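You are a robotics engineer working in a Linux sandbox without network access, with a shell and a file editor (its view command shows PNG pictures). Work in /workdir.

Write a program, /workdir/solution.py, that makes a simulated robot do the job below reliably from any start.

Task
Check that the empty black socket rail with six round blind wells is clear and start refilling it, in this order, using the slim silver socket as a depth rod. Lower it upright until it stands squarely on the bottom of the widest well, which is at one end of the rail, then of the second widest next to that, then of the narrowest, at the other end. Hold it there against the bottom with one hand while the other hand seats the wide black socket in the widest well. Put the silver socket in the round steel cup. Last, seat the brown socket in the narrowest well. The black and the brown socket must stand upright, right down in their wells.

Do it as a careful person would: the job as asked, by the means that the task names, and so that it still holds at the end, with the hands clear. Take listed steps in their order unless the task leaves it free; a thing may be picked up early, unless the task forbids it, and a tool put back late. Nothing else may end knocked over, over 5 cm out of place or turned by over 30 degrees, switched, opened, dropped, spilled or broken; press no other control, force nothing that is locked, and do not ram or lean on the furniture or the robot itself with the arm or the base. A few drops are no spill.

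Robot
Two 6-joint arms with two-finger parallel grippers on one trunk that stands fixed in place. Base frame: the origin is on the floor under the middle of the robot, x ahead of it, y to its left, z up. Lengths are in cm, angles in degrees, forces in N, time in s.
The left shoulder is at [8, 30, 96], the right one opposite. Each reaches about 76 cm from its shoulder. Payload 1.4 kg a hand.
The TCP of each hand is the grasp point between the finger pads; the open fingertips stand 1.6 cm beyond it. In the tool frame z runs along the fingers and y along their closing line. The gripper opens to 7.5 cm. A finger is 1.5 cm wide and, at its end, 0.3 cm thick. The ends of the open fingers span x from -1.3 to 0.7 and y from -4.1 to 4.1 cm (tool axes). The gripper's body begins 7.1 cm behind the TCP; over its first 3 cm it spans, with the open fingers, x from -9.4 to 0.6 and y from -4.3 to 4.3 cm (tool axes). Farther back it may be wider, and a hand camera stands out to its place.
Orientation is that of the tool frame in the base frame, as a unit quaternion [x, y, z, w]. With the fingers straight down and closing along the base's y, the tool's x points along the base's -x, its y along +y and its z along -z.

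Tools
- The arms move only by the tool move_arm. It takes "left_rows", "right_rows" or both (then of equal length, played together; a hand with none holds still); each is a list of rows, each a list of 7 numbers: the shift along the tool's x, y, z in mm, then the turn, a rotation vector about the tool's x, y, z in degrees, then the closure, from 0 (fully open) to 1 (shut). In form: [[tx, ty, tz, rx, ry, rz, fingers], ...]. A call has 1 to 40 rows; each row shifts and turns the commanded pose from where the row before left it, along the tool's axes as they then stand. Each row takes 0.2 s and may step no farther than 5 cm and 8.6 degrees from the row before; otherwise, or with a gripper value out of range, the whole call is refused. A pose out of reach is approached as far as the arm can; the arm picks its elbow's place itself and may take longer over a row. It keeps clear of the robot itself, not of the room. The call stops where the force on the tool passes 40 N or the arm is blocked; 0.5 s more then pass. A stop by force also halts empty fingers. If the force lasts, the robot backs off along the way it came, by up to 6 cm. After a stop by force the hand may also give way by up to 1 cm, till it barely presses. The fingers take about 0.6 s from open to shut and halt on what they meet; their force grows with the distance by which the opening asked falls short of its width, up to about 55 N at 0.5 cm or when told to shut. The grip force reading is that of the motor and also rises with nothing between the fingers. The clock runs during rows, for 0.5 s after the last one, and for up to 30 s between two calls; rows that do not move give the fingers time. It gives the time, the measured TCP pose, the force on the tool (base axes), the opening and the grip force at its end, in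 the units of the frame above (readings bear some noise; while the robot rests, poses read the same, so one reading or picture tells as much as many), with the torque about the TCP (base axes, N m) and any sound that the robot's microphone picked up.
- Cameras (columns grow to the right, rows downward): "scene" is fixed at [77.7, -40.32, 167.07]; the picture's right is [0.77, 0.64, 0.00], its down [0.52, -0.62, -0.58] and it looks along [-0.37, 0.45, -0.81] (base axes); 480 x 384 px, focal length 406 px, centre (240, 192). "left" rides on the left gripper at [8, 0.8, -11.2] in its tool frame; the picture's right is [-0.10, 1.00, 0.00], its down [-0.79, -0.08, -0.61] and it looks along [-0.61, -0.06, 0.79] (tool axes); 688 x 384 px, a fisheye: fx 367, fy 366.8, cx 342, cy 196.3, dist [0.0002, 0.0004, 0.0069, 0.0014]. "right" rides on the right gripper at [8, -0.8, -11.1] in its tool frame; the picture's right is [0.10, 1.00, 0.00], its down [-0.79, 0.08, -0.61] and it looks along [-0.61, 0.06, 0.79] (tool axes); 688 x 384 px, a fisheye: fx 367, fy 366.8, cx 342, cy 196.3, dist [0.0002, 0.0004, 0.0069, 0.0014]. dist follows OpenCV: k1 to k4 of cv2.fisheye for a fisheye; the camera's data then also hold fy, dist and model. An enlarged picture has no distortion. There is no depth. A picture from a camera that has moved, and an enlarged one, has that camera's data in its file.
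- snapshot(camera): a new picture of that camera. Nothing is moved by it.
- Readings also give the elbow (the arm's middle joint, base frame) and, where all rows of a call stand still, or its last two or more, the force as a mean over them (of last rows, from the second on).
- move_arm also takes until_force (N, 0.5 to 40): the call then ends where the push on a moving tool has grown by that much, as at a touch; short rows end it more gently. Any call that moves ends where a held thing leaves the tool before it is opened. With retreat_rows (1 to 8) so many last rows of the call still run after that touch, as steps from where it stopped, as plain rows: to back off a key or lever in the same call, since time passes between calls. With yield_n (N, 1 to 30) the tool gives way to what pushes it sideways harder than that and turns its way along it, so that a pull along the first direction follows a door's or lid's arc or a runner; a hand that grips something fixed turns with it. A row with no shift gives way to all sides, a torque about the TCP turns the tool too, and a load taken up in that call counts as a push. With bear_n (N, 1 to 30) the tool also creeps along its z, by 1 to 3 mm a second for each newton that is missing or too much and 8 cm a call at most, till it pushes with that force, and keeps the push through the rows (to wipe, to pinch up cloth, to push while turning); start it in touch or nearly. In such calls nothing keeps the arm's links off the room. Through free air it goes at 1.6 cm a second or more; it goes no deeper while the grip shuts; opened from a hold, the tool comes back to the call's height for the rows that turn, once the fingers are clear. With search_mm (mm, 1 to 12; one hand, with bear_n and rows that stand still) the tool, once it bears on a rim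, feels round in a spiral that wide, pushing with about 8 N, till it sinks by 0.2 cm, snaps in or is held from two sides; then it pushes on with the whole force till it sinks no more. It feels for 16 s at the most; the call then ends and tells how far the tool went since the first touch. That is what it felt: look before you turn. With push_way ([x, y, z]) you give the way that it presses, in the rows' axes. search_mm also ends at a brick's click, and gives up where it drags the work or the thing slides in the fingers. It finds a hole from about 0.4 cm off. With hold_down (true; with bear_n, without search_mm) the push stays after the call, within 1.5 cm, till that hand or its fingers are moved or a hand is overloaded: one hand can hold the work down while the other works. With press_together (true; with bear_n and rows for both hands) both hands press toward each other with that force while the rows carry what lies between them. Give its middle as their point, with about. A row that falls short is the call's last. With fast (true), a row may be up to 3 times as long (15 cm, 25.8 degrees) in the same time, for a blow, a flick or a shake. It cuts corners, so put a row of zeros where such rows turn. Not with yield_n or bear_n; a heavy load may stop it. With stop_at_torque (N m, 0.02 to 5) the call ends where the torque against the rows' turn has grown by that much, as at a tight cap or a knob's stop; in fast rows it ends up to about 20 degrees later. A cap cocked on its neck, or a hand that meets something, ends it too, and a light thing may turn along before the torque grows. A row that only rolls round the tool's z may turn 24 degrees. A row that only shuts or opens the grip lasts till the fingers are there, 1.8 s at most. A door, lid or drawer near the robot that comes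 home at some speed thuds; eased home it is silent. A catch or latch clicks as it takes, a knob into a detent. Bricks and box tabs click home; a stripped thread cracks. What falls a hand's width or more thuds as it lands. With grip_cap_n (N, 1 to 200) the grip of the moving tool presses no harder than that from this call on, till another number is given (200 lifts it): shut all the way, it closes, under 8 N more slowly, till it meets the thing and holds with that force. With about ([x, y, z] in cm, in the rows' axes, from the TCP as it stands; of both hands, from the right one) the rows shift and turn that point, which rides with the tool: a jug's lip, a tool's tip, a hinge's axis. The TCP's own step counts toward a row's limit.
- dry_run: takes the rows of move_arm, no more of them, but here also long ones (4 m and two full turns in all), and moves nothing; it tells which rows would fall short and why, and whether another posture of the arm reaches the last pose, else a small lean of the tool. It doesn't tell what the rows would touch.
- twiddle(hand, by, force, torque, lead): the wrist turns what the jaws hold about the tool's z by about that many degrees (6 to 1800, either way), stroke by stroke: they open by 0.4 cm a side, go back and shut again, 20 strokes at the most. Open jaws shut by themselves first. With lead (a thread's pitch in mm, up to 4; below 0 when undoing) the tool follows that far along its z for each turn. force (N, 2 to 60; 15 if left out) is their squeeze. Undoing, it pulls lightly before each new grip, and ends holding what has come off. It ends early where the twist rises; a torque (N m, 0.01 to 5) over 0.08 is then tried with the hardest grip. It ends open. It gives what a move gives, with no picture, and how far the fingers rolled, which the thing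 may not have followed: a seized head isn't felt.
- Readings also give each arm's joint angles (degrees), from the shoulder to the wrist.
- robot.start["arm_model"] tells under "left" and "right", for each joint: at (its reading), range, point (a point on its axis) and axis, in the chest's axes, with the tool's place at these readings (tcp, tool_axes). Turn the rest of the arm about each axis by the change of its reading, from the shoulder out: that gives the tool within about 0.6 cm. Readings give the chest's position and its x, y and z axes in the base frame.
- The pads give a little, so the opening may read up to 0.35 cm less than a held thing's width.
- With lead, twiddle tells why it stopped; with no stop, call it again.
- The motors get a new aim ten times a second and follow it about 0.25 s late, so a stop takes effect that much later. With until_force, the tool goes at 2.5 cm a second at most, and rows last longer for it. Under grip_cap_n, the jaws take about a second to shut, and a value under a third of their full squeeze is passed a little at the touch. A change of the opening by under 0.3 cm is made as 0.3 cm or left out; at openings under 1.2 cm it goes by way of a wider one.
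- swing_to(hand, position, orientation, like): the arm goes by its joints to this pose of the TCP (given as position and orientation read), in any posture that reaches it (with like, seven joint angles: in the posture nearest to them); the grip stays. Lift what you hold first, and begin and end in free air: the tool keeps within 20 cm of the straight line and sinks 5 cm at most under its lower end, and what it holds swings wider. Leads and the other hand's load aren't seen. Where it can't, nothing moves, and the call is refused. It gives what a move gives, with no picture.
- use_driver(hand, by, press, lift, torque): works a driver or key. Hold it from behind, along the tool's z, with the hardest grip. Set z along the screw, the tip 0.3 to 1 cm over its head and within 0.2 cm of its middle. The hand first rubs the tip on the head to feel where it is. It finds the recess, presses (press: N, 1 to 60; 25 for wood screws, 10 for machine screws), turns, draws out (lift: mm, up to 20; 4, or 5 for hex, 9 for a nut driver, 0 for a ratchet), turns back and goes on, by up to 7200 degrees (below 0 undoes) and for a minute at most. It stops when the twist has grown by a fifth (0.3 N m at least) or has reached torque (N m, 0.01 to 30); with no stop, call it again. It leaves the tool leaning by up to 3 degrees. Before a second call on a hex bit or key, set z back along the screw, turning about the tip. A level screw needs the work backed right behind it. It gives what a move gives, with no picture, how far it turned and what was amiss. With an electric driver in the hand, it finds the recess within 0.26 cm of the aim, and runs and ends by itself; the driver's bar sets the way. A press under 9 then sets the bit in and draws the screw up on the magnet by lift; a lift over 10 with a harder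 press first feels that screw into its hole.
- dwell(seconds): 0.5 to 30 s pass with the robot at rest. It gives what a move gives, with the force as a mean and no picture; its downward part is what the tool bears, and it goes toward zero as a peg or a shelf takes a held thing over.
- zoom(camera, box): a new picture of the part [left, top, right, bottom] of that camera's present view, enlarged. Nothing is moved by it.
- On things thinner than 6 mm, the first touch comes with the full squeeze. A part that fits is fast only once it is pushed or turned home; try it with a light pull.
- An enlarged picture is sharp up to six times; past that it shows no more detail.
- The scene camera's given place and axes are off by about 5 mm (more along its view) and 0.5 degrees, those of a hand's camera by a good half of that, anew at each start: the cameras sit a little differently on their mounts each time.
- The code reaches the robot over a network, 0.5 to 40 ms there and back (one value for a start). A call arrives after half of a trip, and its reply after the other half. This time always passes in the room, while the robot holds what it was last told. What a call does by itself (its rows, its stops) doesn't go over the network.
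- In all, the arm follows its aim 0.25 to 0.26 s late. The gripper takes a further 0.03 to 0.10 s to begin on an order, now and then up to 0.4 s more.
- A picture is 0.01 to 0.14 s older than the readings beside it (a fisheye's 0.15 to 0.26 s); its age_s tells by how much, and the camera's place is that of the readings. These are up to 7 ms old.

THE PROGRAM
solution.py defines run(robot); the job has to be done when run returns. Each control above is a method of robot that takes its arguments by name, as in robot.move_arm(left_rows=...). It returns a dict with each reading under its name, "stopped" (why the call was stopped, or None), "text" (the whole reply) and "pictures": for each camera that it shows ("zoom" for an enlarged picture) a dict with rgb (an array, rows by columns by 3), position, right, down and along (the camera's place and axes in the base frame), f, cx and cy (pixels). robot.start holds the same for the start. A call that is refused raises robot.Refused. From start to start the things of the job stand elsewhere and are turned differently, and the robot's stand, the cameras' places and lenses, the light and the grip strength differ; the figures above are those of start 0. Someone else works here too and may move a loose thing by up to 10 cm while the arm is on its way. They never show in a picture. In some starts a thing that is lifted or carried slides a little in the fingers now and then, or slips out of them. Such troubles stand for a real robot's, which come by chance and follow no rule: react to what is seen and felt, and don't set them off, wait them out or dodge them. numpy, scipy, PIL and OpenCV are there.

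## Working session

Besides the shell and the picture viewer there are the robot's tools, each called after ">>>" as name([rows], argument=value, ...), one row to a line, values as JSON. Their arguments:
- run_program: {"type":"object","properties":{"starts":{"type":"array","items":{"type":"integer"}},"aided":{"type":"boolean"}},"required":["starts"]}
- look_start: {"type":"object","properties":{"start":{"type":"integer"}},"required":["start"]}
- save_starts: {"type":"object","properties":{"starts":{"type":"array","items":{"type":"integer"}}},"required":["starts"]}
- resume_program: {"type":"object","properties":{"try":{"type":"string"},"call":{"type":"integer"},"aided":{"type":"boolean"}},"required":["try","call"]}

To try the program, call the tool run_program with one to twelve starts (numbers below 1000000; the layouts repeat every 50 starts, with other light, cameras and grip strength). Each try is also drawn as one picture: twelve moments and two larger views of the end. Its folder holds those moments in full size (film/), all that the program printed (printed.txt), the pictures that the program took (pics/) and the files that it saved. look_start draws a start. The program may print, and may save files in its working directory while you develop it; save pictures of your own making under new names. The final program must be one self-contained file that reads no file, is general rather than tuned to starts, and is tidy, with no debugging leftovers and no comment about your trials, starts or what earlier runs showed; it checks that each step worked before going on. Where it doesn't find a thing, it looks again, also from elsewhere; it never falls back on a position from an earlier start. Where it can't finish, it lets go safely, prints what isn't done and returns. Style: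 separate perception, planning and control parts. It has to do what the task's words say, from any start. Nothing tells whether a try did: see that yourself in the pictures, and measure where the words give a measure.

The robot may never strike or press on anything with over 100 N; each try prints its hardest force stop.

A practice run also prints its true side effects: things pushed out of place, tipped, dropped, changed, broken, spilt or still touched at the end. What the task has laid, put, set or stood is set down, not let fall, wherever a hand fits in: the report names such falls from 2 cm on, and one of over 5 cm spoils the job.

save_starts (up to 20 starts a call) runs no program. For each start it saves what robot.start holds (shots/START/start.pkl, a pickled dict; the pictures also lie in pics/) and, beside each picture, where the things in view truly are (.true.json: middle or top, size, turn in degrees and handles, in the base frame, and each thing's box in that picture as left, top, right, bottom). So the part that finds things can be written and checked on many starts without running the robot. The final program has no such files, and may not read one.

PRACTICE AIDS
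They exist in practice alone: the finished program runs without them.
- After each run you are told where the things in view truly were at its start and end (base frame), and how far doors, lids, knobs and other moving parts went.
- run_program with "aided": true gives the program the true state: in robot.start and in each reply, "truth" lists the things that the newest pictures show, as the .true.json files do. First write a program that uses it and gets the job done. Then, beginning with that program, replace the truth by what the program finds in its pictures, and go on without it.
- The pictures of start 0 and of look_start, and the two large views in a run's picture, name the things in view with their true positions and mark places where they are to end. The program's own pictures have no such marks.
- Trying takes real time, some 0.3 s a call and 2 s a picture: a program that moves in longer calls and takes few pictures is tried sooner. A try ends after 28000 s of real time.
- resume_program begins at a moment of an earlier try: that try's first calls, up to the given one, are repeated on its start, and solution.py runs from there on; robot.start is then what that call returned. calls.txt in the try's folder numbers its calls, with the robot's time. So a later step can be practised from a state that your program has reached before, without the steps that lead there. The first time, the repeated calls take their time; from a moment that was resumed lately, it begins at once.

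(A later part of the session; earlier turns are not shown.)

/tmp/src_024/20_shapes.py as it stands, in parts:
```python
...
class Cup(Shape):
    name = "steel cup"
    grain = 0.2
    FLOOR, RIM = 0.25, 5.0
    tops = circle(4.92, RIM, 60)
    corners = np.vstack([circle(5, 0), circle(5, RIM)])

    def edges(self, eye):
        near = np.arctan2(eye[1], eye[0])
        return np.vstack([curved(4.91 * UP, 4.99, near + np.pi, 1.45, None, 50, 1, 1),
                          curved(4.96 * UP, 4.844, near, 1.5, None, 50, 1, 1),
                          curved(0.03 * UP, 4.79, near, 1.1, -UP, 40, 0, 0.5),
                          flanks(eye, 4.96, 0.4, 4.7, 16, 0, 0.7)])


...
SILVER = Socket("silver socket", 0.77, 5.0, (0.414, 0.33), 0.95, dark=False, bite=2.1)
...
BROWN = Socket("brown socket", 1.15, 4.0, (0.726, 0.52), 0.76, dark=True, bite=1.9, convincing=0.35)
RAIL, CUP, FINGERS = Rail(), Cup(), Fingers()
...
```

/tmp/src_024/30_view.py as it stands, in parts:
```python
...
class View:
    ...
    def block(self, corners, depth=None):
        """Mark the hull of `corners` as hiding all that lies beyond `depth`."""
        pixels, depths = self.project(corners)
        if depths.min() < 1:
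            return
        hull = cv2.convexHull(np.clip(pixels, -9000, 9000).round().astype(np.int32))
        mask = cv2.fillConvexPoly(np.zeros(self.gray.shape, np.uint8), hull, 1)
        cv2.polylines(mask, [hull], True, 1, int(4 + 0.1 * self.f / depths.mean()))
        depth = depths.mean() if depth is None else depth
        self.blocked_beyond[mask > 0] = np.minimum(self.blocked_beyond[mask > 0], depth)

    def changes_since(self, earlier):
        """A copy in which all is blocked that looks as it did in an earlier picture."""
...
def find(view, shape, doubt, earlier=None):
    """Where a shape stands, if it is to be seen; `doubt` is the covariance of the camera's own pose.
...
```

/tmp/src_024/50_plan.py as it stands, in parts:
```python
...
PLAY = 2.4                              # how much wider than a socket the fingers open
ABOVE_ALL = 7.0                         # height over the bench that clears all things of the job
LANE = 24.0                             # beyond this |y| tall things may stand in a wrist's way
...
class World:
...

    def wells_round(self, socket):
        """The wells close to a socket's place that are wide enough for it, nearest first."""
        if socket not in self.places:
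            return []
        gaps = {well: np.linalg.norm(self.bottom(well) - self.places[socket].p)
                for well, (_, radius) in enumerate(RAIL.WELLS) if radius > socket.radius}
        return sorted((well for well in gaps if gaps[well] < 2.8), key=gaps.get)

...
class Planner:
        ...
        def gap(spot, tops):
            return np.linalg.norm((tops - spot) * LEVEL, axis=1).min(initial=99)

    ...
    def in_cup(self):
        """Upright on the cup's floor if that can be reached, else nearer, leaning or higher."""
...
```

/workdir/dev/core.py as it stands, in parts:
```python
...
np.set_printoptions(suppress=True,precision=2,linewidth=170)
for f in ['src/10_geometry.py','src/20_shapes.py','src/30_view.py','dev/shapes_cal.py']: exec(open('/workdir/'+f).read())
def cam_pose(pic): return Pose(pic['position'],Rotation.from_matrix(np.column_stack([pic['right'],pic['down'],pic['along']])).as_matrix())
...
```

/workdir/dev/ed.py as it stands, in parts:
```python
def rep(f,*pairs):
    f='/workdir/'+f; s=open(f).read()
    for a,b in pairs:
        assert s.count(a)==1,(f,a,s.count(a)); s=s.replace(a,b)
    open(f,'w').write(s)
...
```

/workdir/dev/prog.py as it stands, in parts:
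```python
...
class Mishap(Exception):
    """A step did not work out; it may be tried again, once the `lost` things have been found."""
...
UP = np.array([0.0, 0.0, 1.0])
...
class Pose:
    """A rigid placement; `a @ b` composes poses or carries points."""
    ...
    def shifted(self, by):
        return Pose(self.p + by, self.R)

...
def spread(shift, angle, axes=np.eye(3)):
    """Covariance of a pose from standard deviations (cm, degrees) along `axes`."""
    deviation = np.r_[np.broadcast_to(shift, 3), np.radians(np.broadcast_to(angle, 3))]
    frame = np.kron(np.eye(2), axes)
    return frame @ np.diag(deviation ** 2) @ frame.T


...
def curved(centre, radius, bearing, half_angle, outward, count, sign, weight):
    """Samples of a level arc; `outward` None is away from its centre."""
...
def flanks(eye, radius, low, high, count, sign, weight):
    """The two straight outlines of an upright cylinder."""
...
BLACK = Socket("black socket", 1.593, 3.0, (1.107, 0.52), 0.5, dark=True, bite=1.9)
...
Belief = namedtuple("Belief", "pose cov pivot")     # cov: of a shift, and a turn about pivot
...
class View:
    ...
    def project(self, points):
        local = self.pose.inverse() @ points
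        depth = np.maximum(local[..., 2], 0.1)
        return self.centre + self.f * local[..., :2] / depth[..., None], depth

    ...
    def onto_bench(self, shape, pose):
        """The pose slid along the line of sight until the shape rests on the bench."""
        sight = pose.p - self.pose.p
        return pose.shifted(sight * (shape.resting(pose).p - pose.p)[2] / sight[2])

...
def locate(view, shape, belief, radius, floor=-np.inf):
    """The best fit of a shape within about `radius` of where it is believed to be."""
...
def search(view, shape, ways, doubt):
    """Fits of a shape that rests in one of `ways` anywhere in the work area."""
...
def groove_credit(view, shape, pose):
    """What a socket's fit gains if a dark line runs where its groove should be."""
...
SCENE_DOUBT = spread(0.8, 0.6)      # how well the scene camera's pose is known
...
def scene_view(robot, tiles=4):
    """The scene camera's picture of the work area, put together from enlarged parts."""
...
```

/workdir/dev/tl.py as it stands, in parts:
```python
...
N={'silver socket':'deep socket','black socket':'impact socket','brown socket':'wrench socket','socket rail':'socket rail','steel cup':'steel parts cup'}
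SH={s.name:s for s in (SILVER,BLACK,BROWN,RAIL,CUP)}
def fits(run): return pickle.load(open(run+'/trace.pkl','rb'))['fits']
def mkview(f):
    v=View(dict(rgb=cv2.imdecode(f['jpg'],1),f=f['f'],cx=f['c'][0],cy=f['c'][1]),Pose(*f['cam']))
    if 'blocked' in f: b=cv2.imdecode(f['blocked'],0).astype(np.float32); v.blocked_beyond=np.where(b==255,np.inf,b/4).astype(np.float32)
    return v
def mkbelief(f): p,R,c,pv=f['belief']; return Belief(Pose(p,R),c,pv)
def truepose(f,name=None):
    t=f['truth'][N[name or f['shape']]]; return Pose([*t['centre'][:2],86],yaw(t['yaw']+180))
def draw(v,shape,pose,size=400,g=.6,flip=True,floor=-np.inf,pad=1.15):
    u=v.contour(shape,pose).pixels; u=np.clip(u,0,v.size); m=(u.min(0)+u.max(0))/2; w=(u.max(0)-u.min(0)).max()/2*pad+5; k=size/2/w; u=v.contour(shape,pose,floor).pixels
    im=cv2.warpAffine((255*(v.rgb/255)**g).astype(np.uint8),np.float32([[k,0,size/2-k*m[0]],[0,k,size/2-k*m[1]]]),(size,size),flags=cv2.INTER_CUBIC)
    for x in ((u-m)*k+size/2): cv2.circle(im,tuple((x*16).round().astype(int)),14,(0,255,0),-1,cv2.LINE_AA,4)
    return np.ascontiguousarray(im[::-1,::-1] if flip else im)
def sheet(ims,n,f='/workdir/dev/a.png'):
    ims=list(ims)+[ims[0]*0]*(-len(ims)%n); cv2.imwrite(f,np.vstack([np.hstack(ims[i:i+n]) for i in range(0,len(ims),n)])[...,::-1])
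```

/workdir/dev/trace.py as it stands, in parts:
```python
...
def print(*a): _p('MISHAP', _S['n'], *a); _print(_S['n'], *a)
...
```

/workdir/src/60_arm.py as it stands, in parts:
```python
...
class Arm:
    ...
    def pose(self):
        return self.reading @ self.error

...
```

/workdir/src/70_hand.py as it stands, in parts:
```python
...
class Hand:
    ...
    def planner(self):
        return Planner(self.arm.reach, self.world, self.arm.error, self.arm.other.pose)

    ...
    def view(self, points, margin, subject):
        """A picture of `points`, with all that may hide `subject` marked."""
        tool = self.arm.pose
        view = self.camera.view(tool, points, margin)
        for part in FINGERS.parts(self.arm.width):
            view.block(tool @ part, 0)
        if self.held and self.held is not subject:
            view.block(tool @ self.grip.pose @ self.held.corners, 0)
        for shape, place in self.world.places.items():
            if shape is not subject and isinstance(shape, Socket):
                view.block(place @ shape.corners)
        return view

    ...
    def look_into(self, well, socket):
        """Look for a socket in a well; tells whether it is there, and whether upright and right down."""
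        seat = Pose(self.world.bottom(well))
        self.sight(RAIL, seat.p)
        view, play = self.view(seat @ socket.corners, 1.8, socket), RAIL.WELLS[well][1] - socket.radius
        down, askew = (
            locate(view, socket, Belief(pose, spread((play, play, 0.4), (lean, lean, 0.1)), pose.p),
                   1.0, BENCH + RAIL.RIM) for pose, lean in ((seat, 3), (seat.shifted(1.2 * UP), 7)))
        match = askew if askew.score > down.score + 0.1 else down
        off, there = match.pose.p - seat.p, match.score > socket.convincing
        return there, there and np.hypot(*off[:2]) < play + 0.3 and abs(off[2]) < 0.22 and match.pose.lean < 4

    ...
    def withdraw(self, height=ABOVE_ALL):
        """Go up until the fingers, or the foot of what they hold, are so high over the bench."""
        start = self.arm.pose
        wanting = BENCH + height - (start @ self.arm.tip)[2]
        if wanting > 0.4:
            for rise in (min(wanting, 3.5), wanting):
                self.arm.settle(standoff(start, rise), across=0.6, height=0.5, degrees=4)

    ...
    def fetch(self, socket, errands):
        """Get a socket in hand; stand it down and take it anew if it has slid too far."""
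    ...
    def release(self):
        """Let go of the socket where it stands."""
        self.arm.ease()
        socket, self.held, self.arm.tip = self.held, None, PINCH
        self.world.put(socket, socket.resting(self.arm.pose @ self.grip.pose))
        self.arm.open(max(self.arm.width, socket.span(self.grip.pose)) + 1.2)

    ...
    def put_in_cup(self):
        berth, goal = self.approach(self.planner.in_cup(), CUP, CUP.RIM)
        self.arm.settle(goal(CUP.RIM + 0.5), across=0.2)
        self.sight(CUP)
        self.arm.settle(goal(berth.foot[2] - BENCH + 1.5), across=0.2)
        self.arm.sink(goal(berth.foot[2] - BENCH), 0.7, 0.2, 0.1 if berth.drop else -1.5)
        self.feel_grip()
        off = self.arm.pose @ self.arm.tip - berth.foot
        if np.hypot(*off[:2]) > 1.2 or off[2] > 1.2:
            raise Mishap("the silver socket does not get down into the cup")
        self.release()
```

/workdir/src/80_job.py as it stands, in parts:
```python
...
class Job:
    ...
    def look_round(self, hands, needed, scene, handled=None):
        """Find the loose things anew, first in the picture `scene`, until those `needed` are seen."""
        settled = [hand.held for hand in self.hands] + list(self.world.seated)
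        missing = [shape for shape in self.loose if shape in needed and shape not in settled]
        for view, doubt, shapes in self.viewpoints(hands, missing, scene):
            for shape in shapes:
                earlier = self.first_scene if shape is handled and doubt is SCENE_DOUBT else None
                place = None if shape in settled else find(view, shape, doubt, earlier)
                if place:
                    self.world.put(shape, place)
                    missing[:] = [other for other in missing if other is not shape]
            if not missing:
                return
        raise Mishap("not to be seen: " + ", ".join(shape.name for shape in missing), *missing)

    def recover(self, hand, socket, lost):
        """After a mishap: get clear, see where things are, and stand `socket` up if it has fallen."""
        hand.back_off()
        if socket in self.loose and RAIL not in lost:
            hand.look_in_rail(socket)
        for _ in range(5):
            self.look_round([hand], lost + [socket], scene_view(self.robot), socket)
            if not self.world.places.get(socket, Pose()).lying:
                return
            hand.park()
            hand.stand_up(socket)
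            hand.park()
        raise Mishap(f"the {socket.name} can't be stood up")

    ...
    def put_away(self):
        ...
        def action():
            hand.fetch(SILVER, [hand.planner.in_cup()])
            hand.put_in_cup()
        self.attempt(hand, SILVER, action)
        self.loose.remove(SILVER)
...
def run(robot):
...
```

View /workdir/dev/a.png

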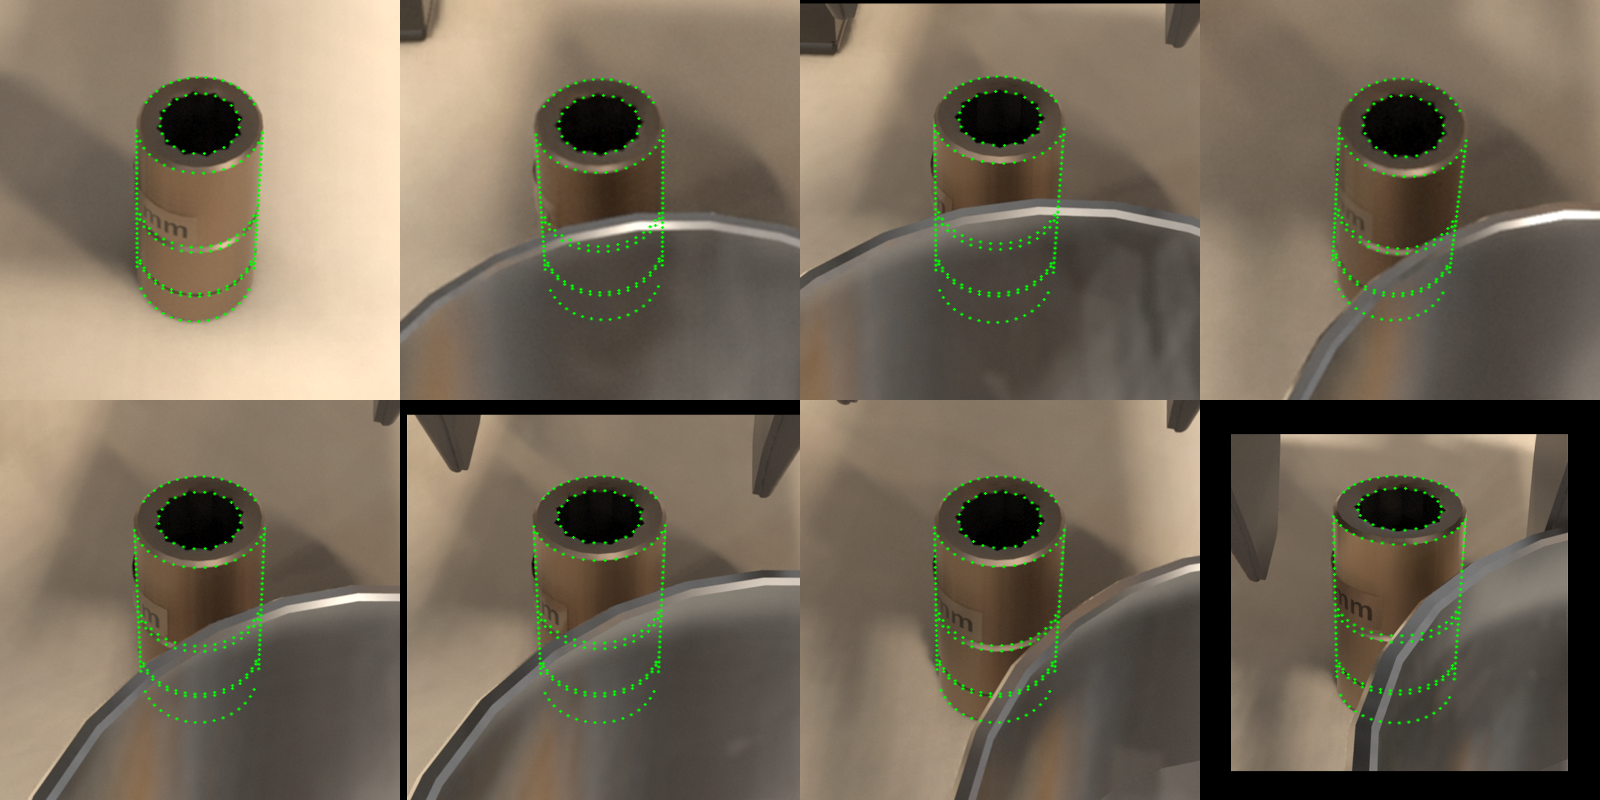

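```bash
cd /workdir; cat dev/t_find.py; cat dev/t_first.py; grep -E "find (black|brown|silver)" runs/025_start120/trace.txt runs/025_start102/trace.txt | cut -c14-200
```

```text
from tl import *
import prog, multiprocessing as mp
cv2.setNumThreads(1)
jobs=[]
for run in sys.argv[1:]:
    fs=[f for f in fits(run) if f['kind']=='survey' and f['cam'][0][2]>150]
    for f in fs[1:]:
        for s in (SILVER,BLACK,BROWN):
            t=f['truth'][N[s.name]]
            if 80<t['tilt']<100 and t['centre'][2]>80: jobs.append((run,fs[0],f,s))
def one(k):
    run,f0,f,s=jobs[k]; v=mkview(f); v0=mkview(f0); t=time.process_time()
    ms=search(v,s,s.ways,SCENE_DOUBT)+search(v.changes_since(v0),s,s.fallen,SCENE_DOUBT); t=time.process_time()-t
    ms=sorted([(m.merit+groove_credit(v,s,m.pose),m) for m in ms if m.share>.5],key=lambda x:-x[0]); m=ms[0][1]; P=m.pose
    rev=[c for c,o in ms if o.pose.axis@P.axis<-.8 and np.linalg.norm((o.pose@s.end_for_end).p-P.p)<2]
    Q=s.resting(v.onto_bench(s,P)); e=Q@(s.height/2*UP)-f['truth'][N[s.name]]['centre']
    im=draw(v,s,P,size=180,pad=1.3,flip=False); cv2.putText(im,f"{run[-2:]}:{f['n']} {m.score+groove_credit(v,s,P):.2f}",(4,14),0,0.5,(255,0,0),1)
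    return f"{run[5:]} {f['n']} {s.name[:5]} {m.score:.2f} credit {ms[0][0]:.2f} rev {rev[0] if rev else 0:.2f} err {e[:2].round(1)} t {t:.0f}",im
if __name__=='__main__':
    with mp.Pool(2) as p: res=p.map(one,range(len(jobs)))
    for r in res: print(r[0])
    sheet([r[1] for r in res],7)
from tl import *
import prog, multiprocessing as mp
cv2.setNumThreads(1)
def one(run):
    f=[f for f in fits(run) if f['kind']=='survey'][0]; v=mkview(f); out=[]
    for s in SH.values():
        ms=sorted([(m.score+groove_credit(v,s,m.pose),m.merit+groove_credit(v,s,m.pose),m) for m in search(v,s,s.ways,SCENE_DOUBT) if m.share>.5],key=lambda x:-x[1]); m=ms[0][2]
        e=np.linalg.norm((v.onto_bench(s,m.pose).p-f['truth'][N[s.name]]['centre'])[:2])
        nx=[x[0] for x in ms if np.linalg.norm(x[2].pose.p-m.pose.p)>3.5]
        out.append((s.name,ms[0][0],e,nx[0] if nx else 0,run))
    return out
if __name__=='__main__':
    with mp.Pool(2) as p: res=sum(p.map(one,sys.argv[1:]),[])
    for n in SH:
        r=[x for x in res if x[0]==n]; print(n,len(r),np.percentile([x[1] for x in r],(0,10,50)),'err',round(max(x[2] for x in r),1),'next',np.percentile([x[3] for x in r],(50,90,100)),min(r,key=lambda x:x[1])[4])
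t120/trace.txt:   20 find black socket (array([63.33,  5.8 , 87.5 ]), array([ 0., -0.,  1.])) true [66.2 22.7 87.5] 0 -38.0 sc 0.58 sh 1.00 next 0.55
t120/trace.txt:   20 find brown socket (array([ 50.06, -17.14,  88.  ]), array([-0., -0.,  1.])) true [ 49.9 -17.1  88. ] 0 -131.0 sc 0.61 sh 1.00 next 0.39
t120/trace.txt:   20 find silver socket (array([52.06,  3.39, 88.5 ]), array([0., 0., 1.])) true [52.   3.3 88.5] 0 -19.0 sc 0.69 sh 1.00 next 0.38
t120/trace.txt:  196 find black socket None true [66.2 22.7 87.5] 0 -38.0 sc 0.48 sh 1.00 next 0.43
t120/trace.txt:  196 find brown socket (array([ 50.07, -17.14,  88.  ]), array([-0., -0.,  1.])) true [ 49.9 -17.1  88. ] 0 -131.0 sc 0.61 sh 1.00 next 0.41
t120/trace.txt:  200 find black socket None true [66.2 22.7 87.5] 0 -38.0 sc 0.33 sh 0.94 next 0.31
t120/trace.txt:  203 find black socket None true [66.2 22.7 87.5] 0 -38.0 sc 0.46 sh 0.84 next 0.32
t120/trace.txt:  206 find black socket (array([66.35, 22.94, 87.5 ]), array([0., 0., 1.])) true [66.2 22.7 87.5] 0 -38.0 sc 0.72 sh 0.92 next 0.29
t120/trace.txt:  252 find black socket (array([67.78, 19.4 , 87.59]), array([ 0.26, -0.97,  0.  ])) true [67.7 19.2 87.5] 90 15.0 sc 0.73 sh 1.00 next 0.72
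t120/trace.txt:  252 find brown socket (array([ 50.06, -17.14,  88.  ]), array([-0., -0.,  1.])) true [ 49.9 -17.1  88. ] 0 -131.0 sc 0.60 sh 1.00 next 0.43
t120/trace.txt:  313 find black socket (array([50.41, 18.22, 87.59]), array([-0.5 , -0.87, -0.  ])) true [50.4 18.  87.5] 90 -30.0 sc 0.64 sh 1.00 next 0.60
t120/trace.txt:  313 find brown socket (array([ 50.06, -17.14,  88.  ]), array([-0., -0.,  1.])) true [ 49.9 -17.1  88. ] 0 -131.0 sc 0.60 sh 1.00 next 0.29
t120/trace.txt:  376 find black socket (array([51.72, 19.47, 87.5 ]), array([ 0., -0.,  1.])) true [51.7 19.3 87.5] 0 21.0 sc 0.61 sh 1.00 next 0.39
t120/trace.txt:  376 find brown socket (array([ 50.06, -17.14,  88.  ]), array([-0., -0.,  1.])) true [ 49.9 -17.1  88. ] 0 -131.0 sc 0.61 sh 1.00 next 0.45
t120/trace.txt:  424 find black socket None true [58.  15.3 87.5] 0 -3.0 sc 0.50 sh 1.00 next 0.37
t120/trace.txt:  424 find brown socket (array([ 50.06, -17.14,  88.  ]), array([-0., -0.,  1.])) true [ 49.9 -17.1  88. ] 0 -131.0 sc 0.60 sh 1.00 next 0.45
t120/trace.txt:  427 find black socket (array([58.08, 15.36, 87.5 ]), array([-0.,  0.,  1.])) true [58.  15.3 87.5] 0 -3.0 sc 0.70 sh 1.00 next 0.29
t120/trace.txt:  539 find brown socket (array([ 50.66, -26.63,  88.  ]), array([-0., -0.,  1.])) true [ 50.4 -26.6  88. ] 0 -131.0 sc 0.62 sh 1.00 next 0.46
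t102/trace.txt:   18 find black socket (array([56.8 , 26.29, 87.5 ]), array([-0., -0.,  1.])) true [55.7 25.1 87.5] 0 59.0 sc 0.75 sh 1.00 next 0.40
t102/trace.txt:   18 find brown socket (array([43.18, -1.94, 88.  ]), array([-0., -0.,  1.])) true [42.4 -2.7 88. ] 0 6.0 sc 0.76 sh 1.00 next 0.46
t102/trace.txt:   18 find silver socket (array([40.38,  4.36, 88.5 ]), array([-0.,  0.,  1.])) true [39.6  3.5 88.5] 0 10.0 sc 0.85 sh 1.00 next 0.43
t102/trace.txt:  281 find brown socket (array([47.29, -8.39, 88.  ]), array([-0., -0.,  1.])) true [46.5 -9.  88. ] 0 1.0 sc 0.72 sh 1.00 next 0.43
t102/trace.txt:  318 find brown socket (array([49.82, -6.26, 88.  ]), array([ 0., -0.,  1.])) true [49.  -6.9 88. ] 0 -4.0 sc 0.70 sh 1.00 next 0.47
```

```bash
cd /workdir; cat > /tmp/v.py <<'E'
import sys; sys.path.insert(0,'/workdir/dev')
from tl import *
fs=[f for f in fits('runs/025_start120') if f['kind']=='survey']
ims=[]
for f in fs[:5]:
    v=mkview(f); print(f['n'],v.size); im=cv2.resize(v.rgb,(640,512),interpolation=cv2.INTER_AREA); ims.append(im)
v=mkview(fs[0]); u=v.project(np.array([66.2,22.7,87.5]))[0].astype(int); print(u)
ims.append(cv2.resize(v.rgb[u[1]-100:u[1]+100,u[0]-125:u[0]+125],(640,512)))
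for m in sorted(search(v,BLACK,BLACK.ways,SCENE_DOUBT),key=lambda m:-m.merit): print(v.onto_bench(BLACK,m.pose).p,m.score,m.share,m.merit,groove_credit(v,BLACK,m.pose))
sheet(ims,3)
E
python3 /tmp/v.py
```

```text
20 [1920 1536]
196 [1920 1536]
200 [688 688]
203 [688 688]
206 [688 688]
[1191 1327]
[63.329  5.802 86.   ] 0.5843841296368945 1.0 0.5783973952784165 0.00052535534
[66.269 23.009 86.   ] 0.5514170561217894 1.0 0.546957720008742 0.0
[66.269 23.008 86.   ] 0.5447515213827391 1.0 0.5386747302275836 0.0
[60.012  0.301 86.   ] 0.38974122044337445 1.0 0.3870730564806681 0.0
[66.64  23.021 86.   ] 0.3794322133062375 1.0 0.37479660550536986 0.0
[66.639 23.027 86.   ] 0.37934953079356426 1.0 0.3654666218509775 0.0
[58.96  -1.654 86.   ] 0.3294675860603972 1.0 0.3165137373331618 0.0
[58.957 -1.664 86.   ] 0.3236461688471132 1.0 0.3147192911009629 0.0
[58.946 -1.674 86.   ] 0.3228051715513319 1.0 0.3137056778371613 0.0
[60.605  0.791 86.   ] 0.28965857672711676 1.0 0.28936411918040533 0.0
```

View /workdir/dev/a.png

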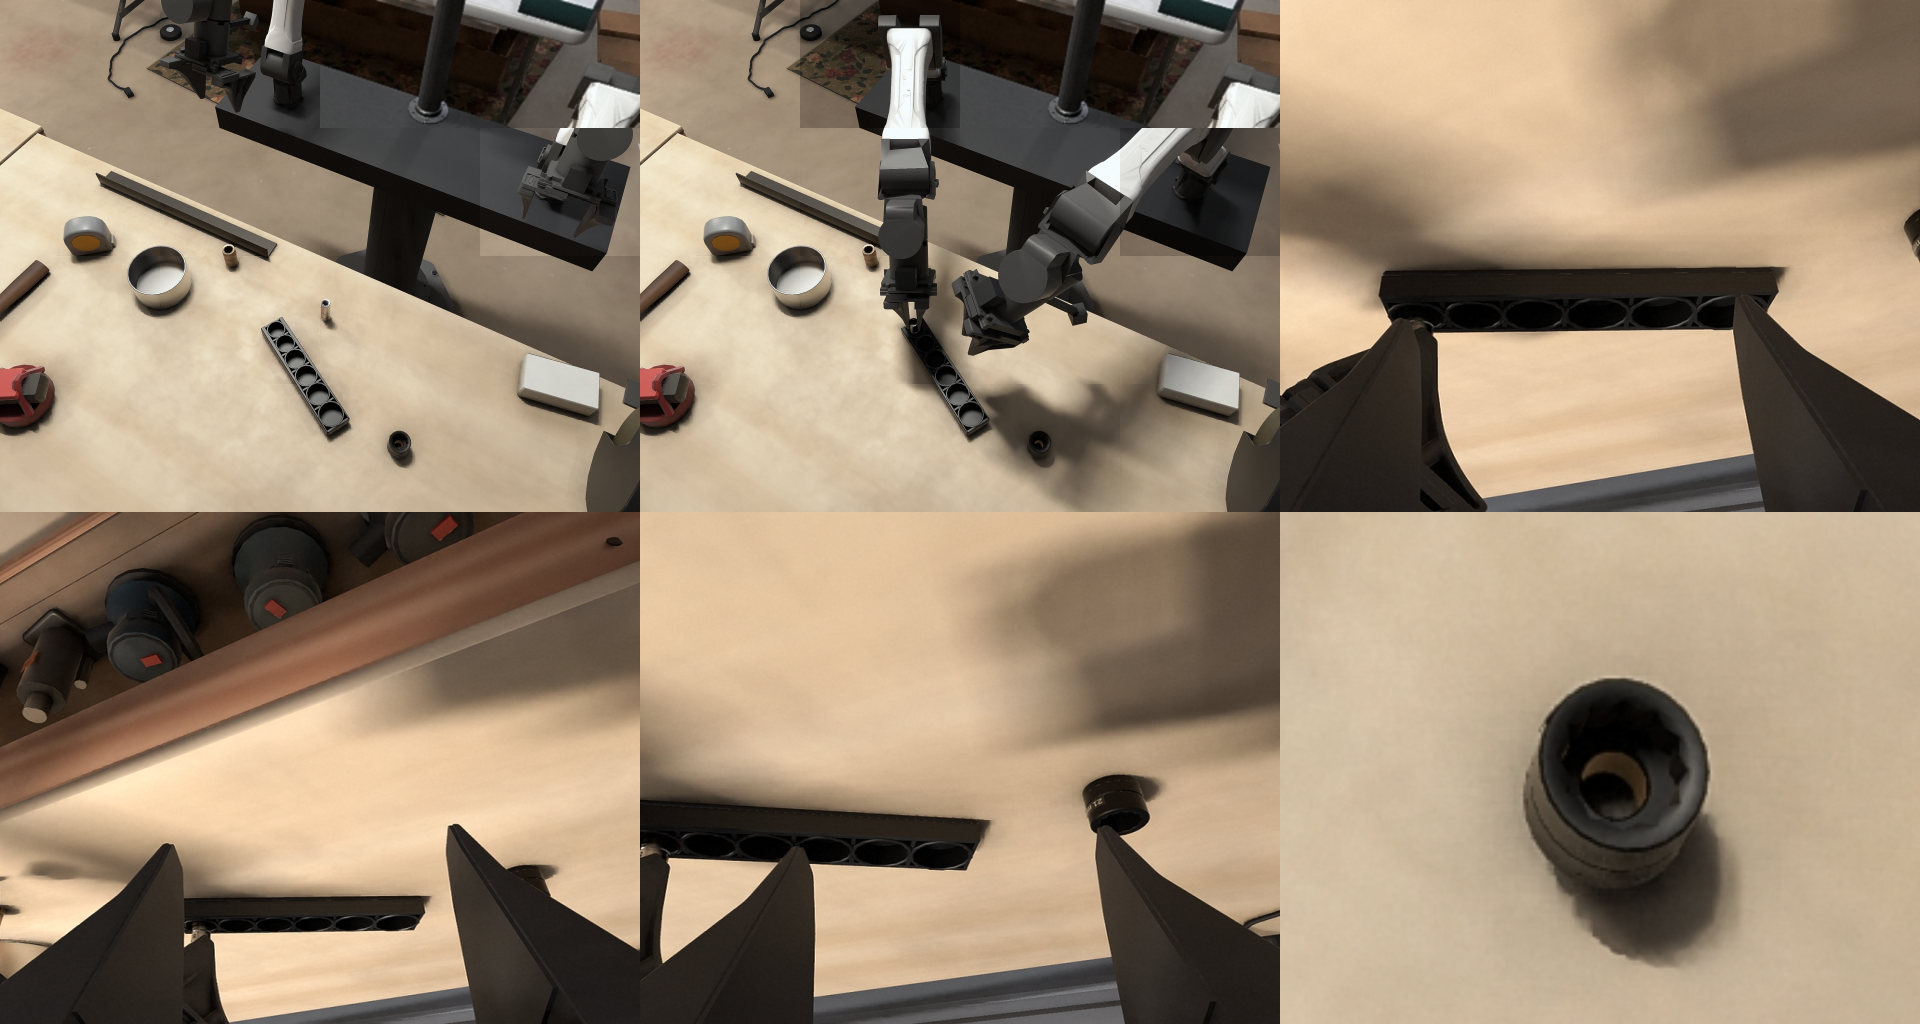

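```bash
cd /workdir; python3 - <<'E'
import sys; sys.path.insert(0,'dev')
from ed import rep
rep('src/30_view.py',('''        self.blocked_beyond[mask > 0] = np.minimum(self.blocked_beyond[mask > 0], depth)
''','''        self.blocked_beyond[mask > 0] = np.minimum(self.blocked_beyond[mask > 0], depth)
        self.pyramid = {}
'''))
rep('src/80_job.py',('''                    missing[:] = [other for other in missing if other is not shape]
''','''                    missing[:] = [other for other in missing if other is not shape]
                if shape is RAIL and RAIL in self.world.places:      # its wells look much like sockets
                    view.block(self.world.places[RAIL] @ RAIL.corners, 0)
'''),('''            self.look_round([hand], lost + [socket], scene_view(self.robot), socket)
            if not self.world.places.get(socket, Pose()).lying:
                return
''','''            self.look_round([hand], lost + [socket] * (not self.world.in_cup(socket)),
                            scene_view(self.robot), socket)
            if self.world.in_cup(socket) or not self.world.places.get(socket, Pose()).lying:
                return
'''),('''            hand.fetch(SILVER, [hand.planner.in_cup()])
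            hand.put_in_cup()
''','''            if not self.world.in_cup(SILVER):
                hand.fetch(SILVER, [hand.planner.in_cup()])
                hand.put_in_cup()
'''))
rep('src/50_plan.py',('ABOVE_ALL = 7.0 ','ABOVE_ALL = 8.0 '),('''    def wells_round(self, socket):''','''    def in_cup(self, socket):
        return socket in self.places and self.places[socket].gap(self.places[CUP])[0] < CUP.RADIUS - 1

    def wells_round(self, socket):'''))
rep('src/20_shapes.py',('FLOOR, RIM = 0.25, 5.0','FLOOR, RIM, RADIUS = 0.25, 5.0, 5.0'))
rep('src/70_hand.py',('if shape is not subject and isinstance(shape, Socket):','if shape not in (subject, RAIL):'),
('abs(off[2]) < 0.22 and match','-0.4 < off[2] < 0.22 and match'),
('''            raise Mishap("the silver socket does not get down into the cup")
        self.release()
''','''            raise Mishap("the silver socket does not get down into the cup")
        self.release()
        self.withdraw(ABOVE_ALL + 2.5)
'''))
E
dev/build.sh
cat > dev/t_scene.py <<'E'
from tl import *
import multiprocessing as mp
cv2.setNumThreads(1)
def one(run):
    out=[]
    for k,f in enumerate([f for f in fits(run) if f['kind']=='survey' and f['cam'][0][2]>150]):
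        v=mkview(f)
        if k==0: r=find(v,RAIL,SCENE_DOUBT); t0=truepose(f,'socket rail'); off=r.p-t0.p
        v.block(truepose(f,'socket rail').shifted(off)@RAIL.corners,0)
        for s in (CUP,BLACK,BROWN,SILVER):
            t=f['truth'][N[s.name]]
            ms=[(m.score+groove_credit(v,s,m.pose),np.linalg.norm((v.onto_bench(s,m.pose).p-off-t['centre'])[:2]),v.onto_bench(s,m.pose).p) for m in search(v,s,s.ways,SCENE_DOUBT) if m.share>.5]
            stands=t['tilt']<10 and abs(t['centre'][2]-86-getattr(s,'height',5)/2)<.15
            fa=max([m for m in ms if m[1]>2.5],key=lambda m:m[0],default=(0,0,0))
            out.append((s.name,run[5:],f['n'],k,stands,max([m[0] for m in ms if m[1]<1.2],default=0),fa[0],fa[2]))
    return out
if __name__=='__main__':
    with mp.Pool(2) as p: res=sum(p.map(one,sys.argv[1:]),[])
    for n in SH:
        for first in (1,0):
            r=[x for x in res if x[0]==n and (x[3]==0)==first]
            if r: print(n,'first' if first else 'later',len(r),'true',np.sort([x[5] for x in r if x[4]])[:10].round(2),'false',np.sort([x[6] for x in r])[-6:].round(2))
    for x in res:
        if x[6]>.52: print(x[:3],round(x[5],2),round(x[6],2),x[7].round(0))
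E
cd dev; time python3 t_scene.py ../runs/02[0145]_*
```

```text
1575 dev/prog.py
silver socket first 35 true [0.   0.37 0.72 0.78 0.8  0.81 0.81 0.83 0.83 0.84] false [0.46 0.47 0.47 0.48 0.49 0.53]
silver socket later 25 true [0.9  0.93 0.93 0.94 0.94 0.94 0.94 0.94 0.94 0.94] false [0.45 0.45 0.45 0.45 0.46 0.47]
black socket first 35 true [0.55 0.63 0.63 0.65 0.66 0.67 0.67 0.68 0.7  0.71] false [0.42 0.43 0.43 0.46 0.46 0.5 ]
black socket later 25 true [0.41 0.49 0.51 0.61 0.7  0.71 0.71 0.71 0.72 0.72] false [0.4  0.41 0.44 0.44 0.47 0.49]
brown socket first 35 true [0.34 0.4  0.65 0.66 0.66 0.68 0.68 0.69 0.69 0.7 ] false [0.52 0.53 0.53 0.53 0.54 0.54]
brown socket later 25 true [0.55 0.61 0.66 0.67 0.67 0.67 0.68 0.68 0.72 0.84] false [0.48 0.48 0.48 0.48 0.48 0.48]
steel cup first 35 true [0.61 0.64 0.64 0.64 0.64 0.65 0.65 0.65 0.65 0.66] false [0.3  0.31 0.31 0.31 0.36 0.39]
steel cup later 25 true [0.61 0.61 0.62 0.62 0.62 0.64 0.65 0.66 0.71 0.71] false [0.29 0.29 0.29 0.29 0.3  0.31]
('brown socket', 'ns/020_start54', 19) 0.93 0.53 [54.  9. 86.]
('brown socket', 'ns/021_start54', 19) 0.93 0.53 [54.  9. 86.]
('brown socket', 'ns/024_start101', 18) 0.94 0.54 [ 30. -19.  86.]
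('brown socket', 'ns/024_start102', 18) 0.91 0.52 [56. 25. 86.]
('brown socket', 'ns/024_start104', 19) 0.89 0.54 [54. 10. 86.]
('silver socket', 'ns/024_start112', 20) 0.88 0.53 [ 51. -17.  86.]
('brown socket', 'ns/025_start102', 18) 0.91 0.52 [56. 25. 86.]
('brown socket', 'ns/025_start114', 18) 0.66 0.53 [64. 16. 86.]
real	6m37.663s
user	11m9.564s
sys	0m3.349s
```

```bash
cd /workdir; grep -E "^ +(1[0-9]|2[0-9]) find.*None" runs/02[0145]_*/trace.txt | cut -c1-150; cat > /tmp/v.py <<'E'
import sys; sys.path.insert(0,'/workdir/dev')
from tl import *
ims=[]
for run in sorted(glob.glob('runs/02[0145]_*')):
    f=[f for f in fits(run) if f['kind']=='survey'][0]; v=mkview(f); v.block(truepose(f,'socket rail')@RAIL.corners,0)
    for s in (BROWN,SILVER):
        p=truepose(f,s.name); m=locate(v,s,Belief(p,SCENE_DOUBT,p.p),2); sc=m.score+groove_credit(v,s,m.pose)
        if sc<.64 or m.share<.8: print(run,s.name,sc,m.share); ims.append(draw(v,s,m.pose,size=300,g=.8,pad=3,flip=False))
sheet(ims,4)
E
python3 /tmp/v.py
```

```text
runs/024_start101/trace.txt:   18 find silver socket None true [43.9  4.7 88.5] 0 139.0 sc 0.47 sh 1.00 next 0.40
runs/025_start105/trace.txt:   16 find silver socket None true [44.1  1.2 88.5] 0 -72.0 sc 0.42 sh 1.00 next 0.40
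runs/025_start113/trace.txt:   18 find brown socket None true [ 41.4 -15.   88. ] 0 -77.0 sc 0.41 sh 1.00 next 0.40
runs/025_start113/trace.txt:   21 find brown socket None true [ 41.4 -15.   88. ] 0 -77.0 sc 0.41 sh 1.00 next 0.28
runs/025_start113/trace.txt:   24 find brown socket None true [ 41.4 -15.   88. ] 0 -77.0 sc 0.23 sh 1.00 next 0.30
runs/025_start113/trace.txt:   27 find brown socket None true [ 41.4 -15.   88. ] 0 -77.0 sc 0.87 sh 0.42 next 0.31
runs/025_start115/trace.txt:   18 find brown socket None true [ 42.8 -12.2  88. ] 0 -168.0 sc 0.44 sh 1.00 next 0.34
runs/025_start115/trace.txt:   21 find brown socket None true [ 42.8 -12.2  88. ] 0 -168.0 sc 0.35 sh 1.00 next 0.38
runs/025_start115/trace.txt:   24 find brown socket None true [ 42.8 -12.2  88. ] 0 -168.0 sc 0.43 sh 0.56 next 0.23
runs/024_start101 silver socket 0.2907104414814775 1.0
runs/025_start105 silver socket 0.37090289427358913 1.0
runs/025_start113 brown socket 0.3938644838090587 1.0
runs/025_start115 brown socket 0.34225559819498097 1.0
```

View /workdir/dev/a.png

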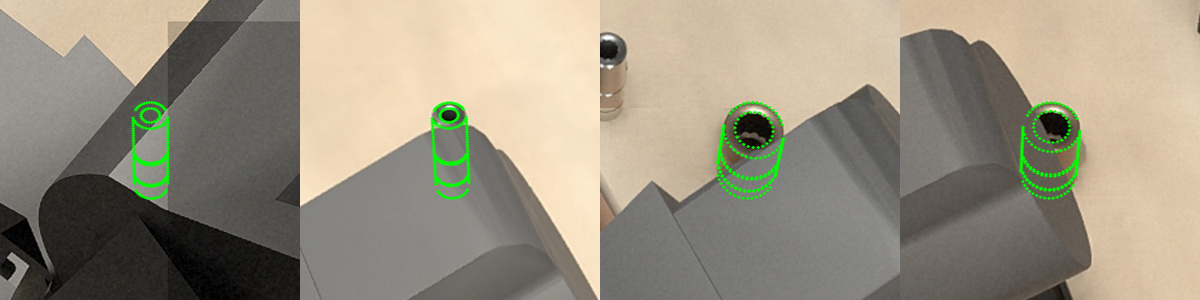

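```bash
cd /workdir; cat > dev/t_cup.py <<'E'
from tl import *
import multiprocessing as mp
cv2.setNumThreads(1)
class Cup2(Cup):
    def __init__(s,**k): s.k=dict(ri=4.68,zi=4.97,ro=4.99,zo=4.88,rf=4.79,wi=1,wo=1,wf=.5,wfl=.7,far=0,wfar=.6); s.k.update(k)
    def edges(self, eye):
        k=self.k; near = np.arctan2(eye[1], eye[0])
        return np.vstack([curved(k['zi'] * UP, k['ri'], near + np.pi, 1.5, None, 50, 1, k['wi']),
                          curved(k['zo'] * UP, k['ro'], near + np.pi, 1.45, None, 50, k['far'], k['wfar']),
                          curved(k['zo'] * UP, k['ro'], near, 1.5, None, 50, 1, k['wo']),
                          curved(0.03 * UP, k['rf'], near, 1.1, -UP, 40, 0, k['wf']),
                          flanks(eye, 4.96, 0.4, 4.7, 16, 0, k['wfl'])])
data=[];scenes=[]
for run in sorted(glob.glob('/workdir/runs/02[45]_*')):
    fs=fits(run)
    data+=[(run[-3:],f) for f in fs if f['kind']=='sight' and f['shape']=='steel cup']
    scenes+=[[f for f in fs if f['kind']=='survey'][0]]
if __name__=='__main__':
    C=Cup2(); ims=[]
    for run,f in data:
        if run in ('107','109'):
            v=mkview(f); b=mkbelief(f); b=b._replace(cov=b.cov+spread(.8,1)); m=locate(v,C,b,f['radius']+1); print(run,f['n'],m.score,m.pose.p-f['pose'][0])
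            ims.append(draw(v,C,m.pose,size=620,g=.8,pad=1.05))
    sheet(ims,3)
E
cd dev; python3 t_cup.py
```

```text
107 248 0.6723281105056006 [ 0.125 -0.004  0.026]
107 252 0.628713818385146 [ 0.383  0.086 -0.024]
107 254 0.6684369829492975 [ 0.5    0.155 -0.054]
109 243 0.4351426941262846 [-0.179 -0.124  0.307]
109 246 0.45023441393330876 [-0.029 -0.005 -0.028]
109 249 0.4495933311267428 [-0.025 -0.    -0.035]
```

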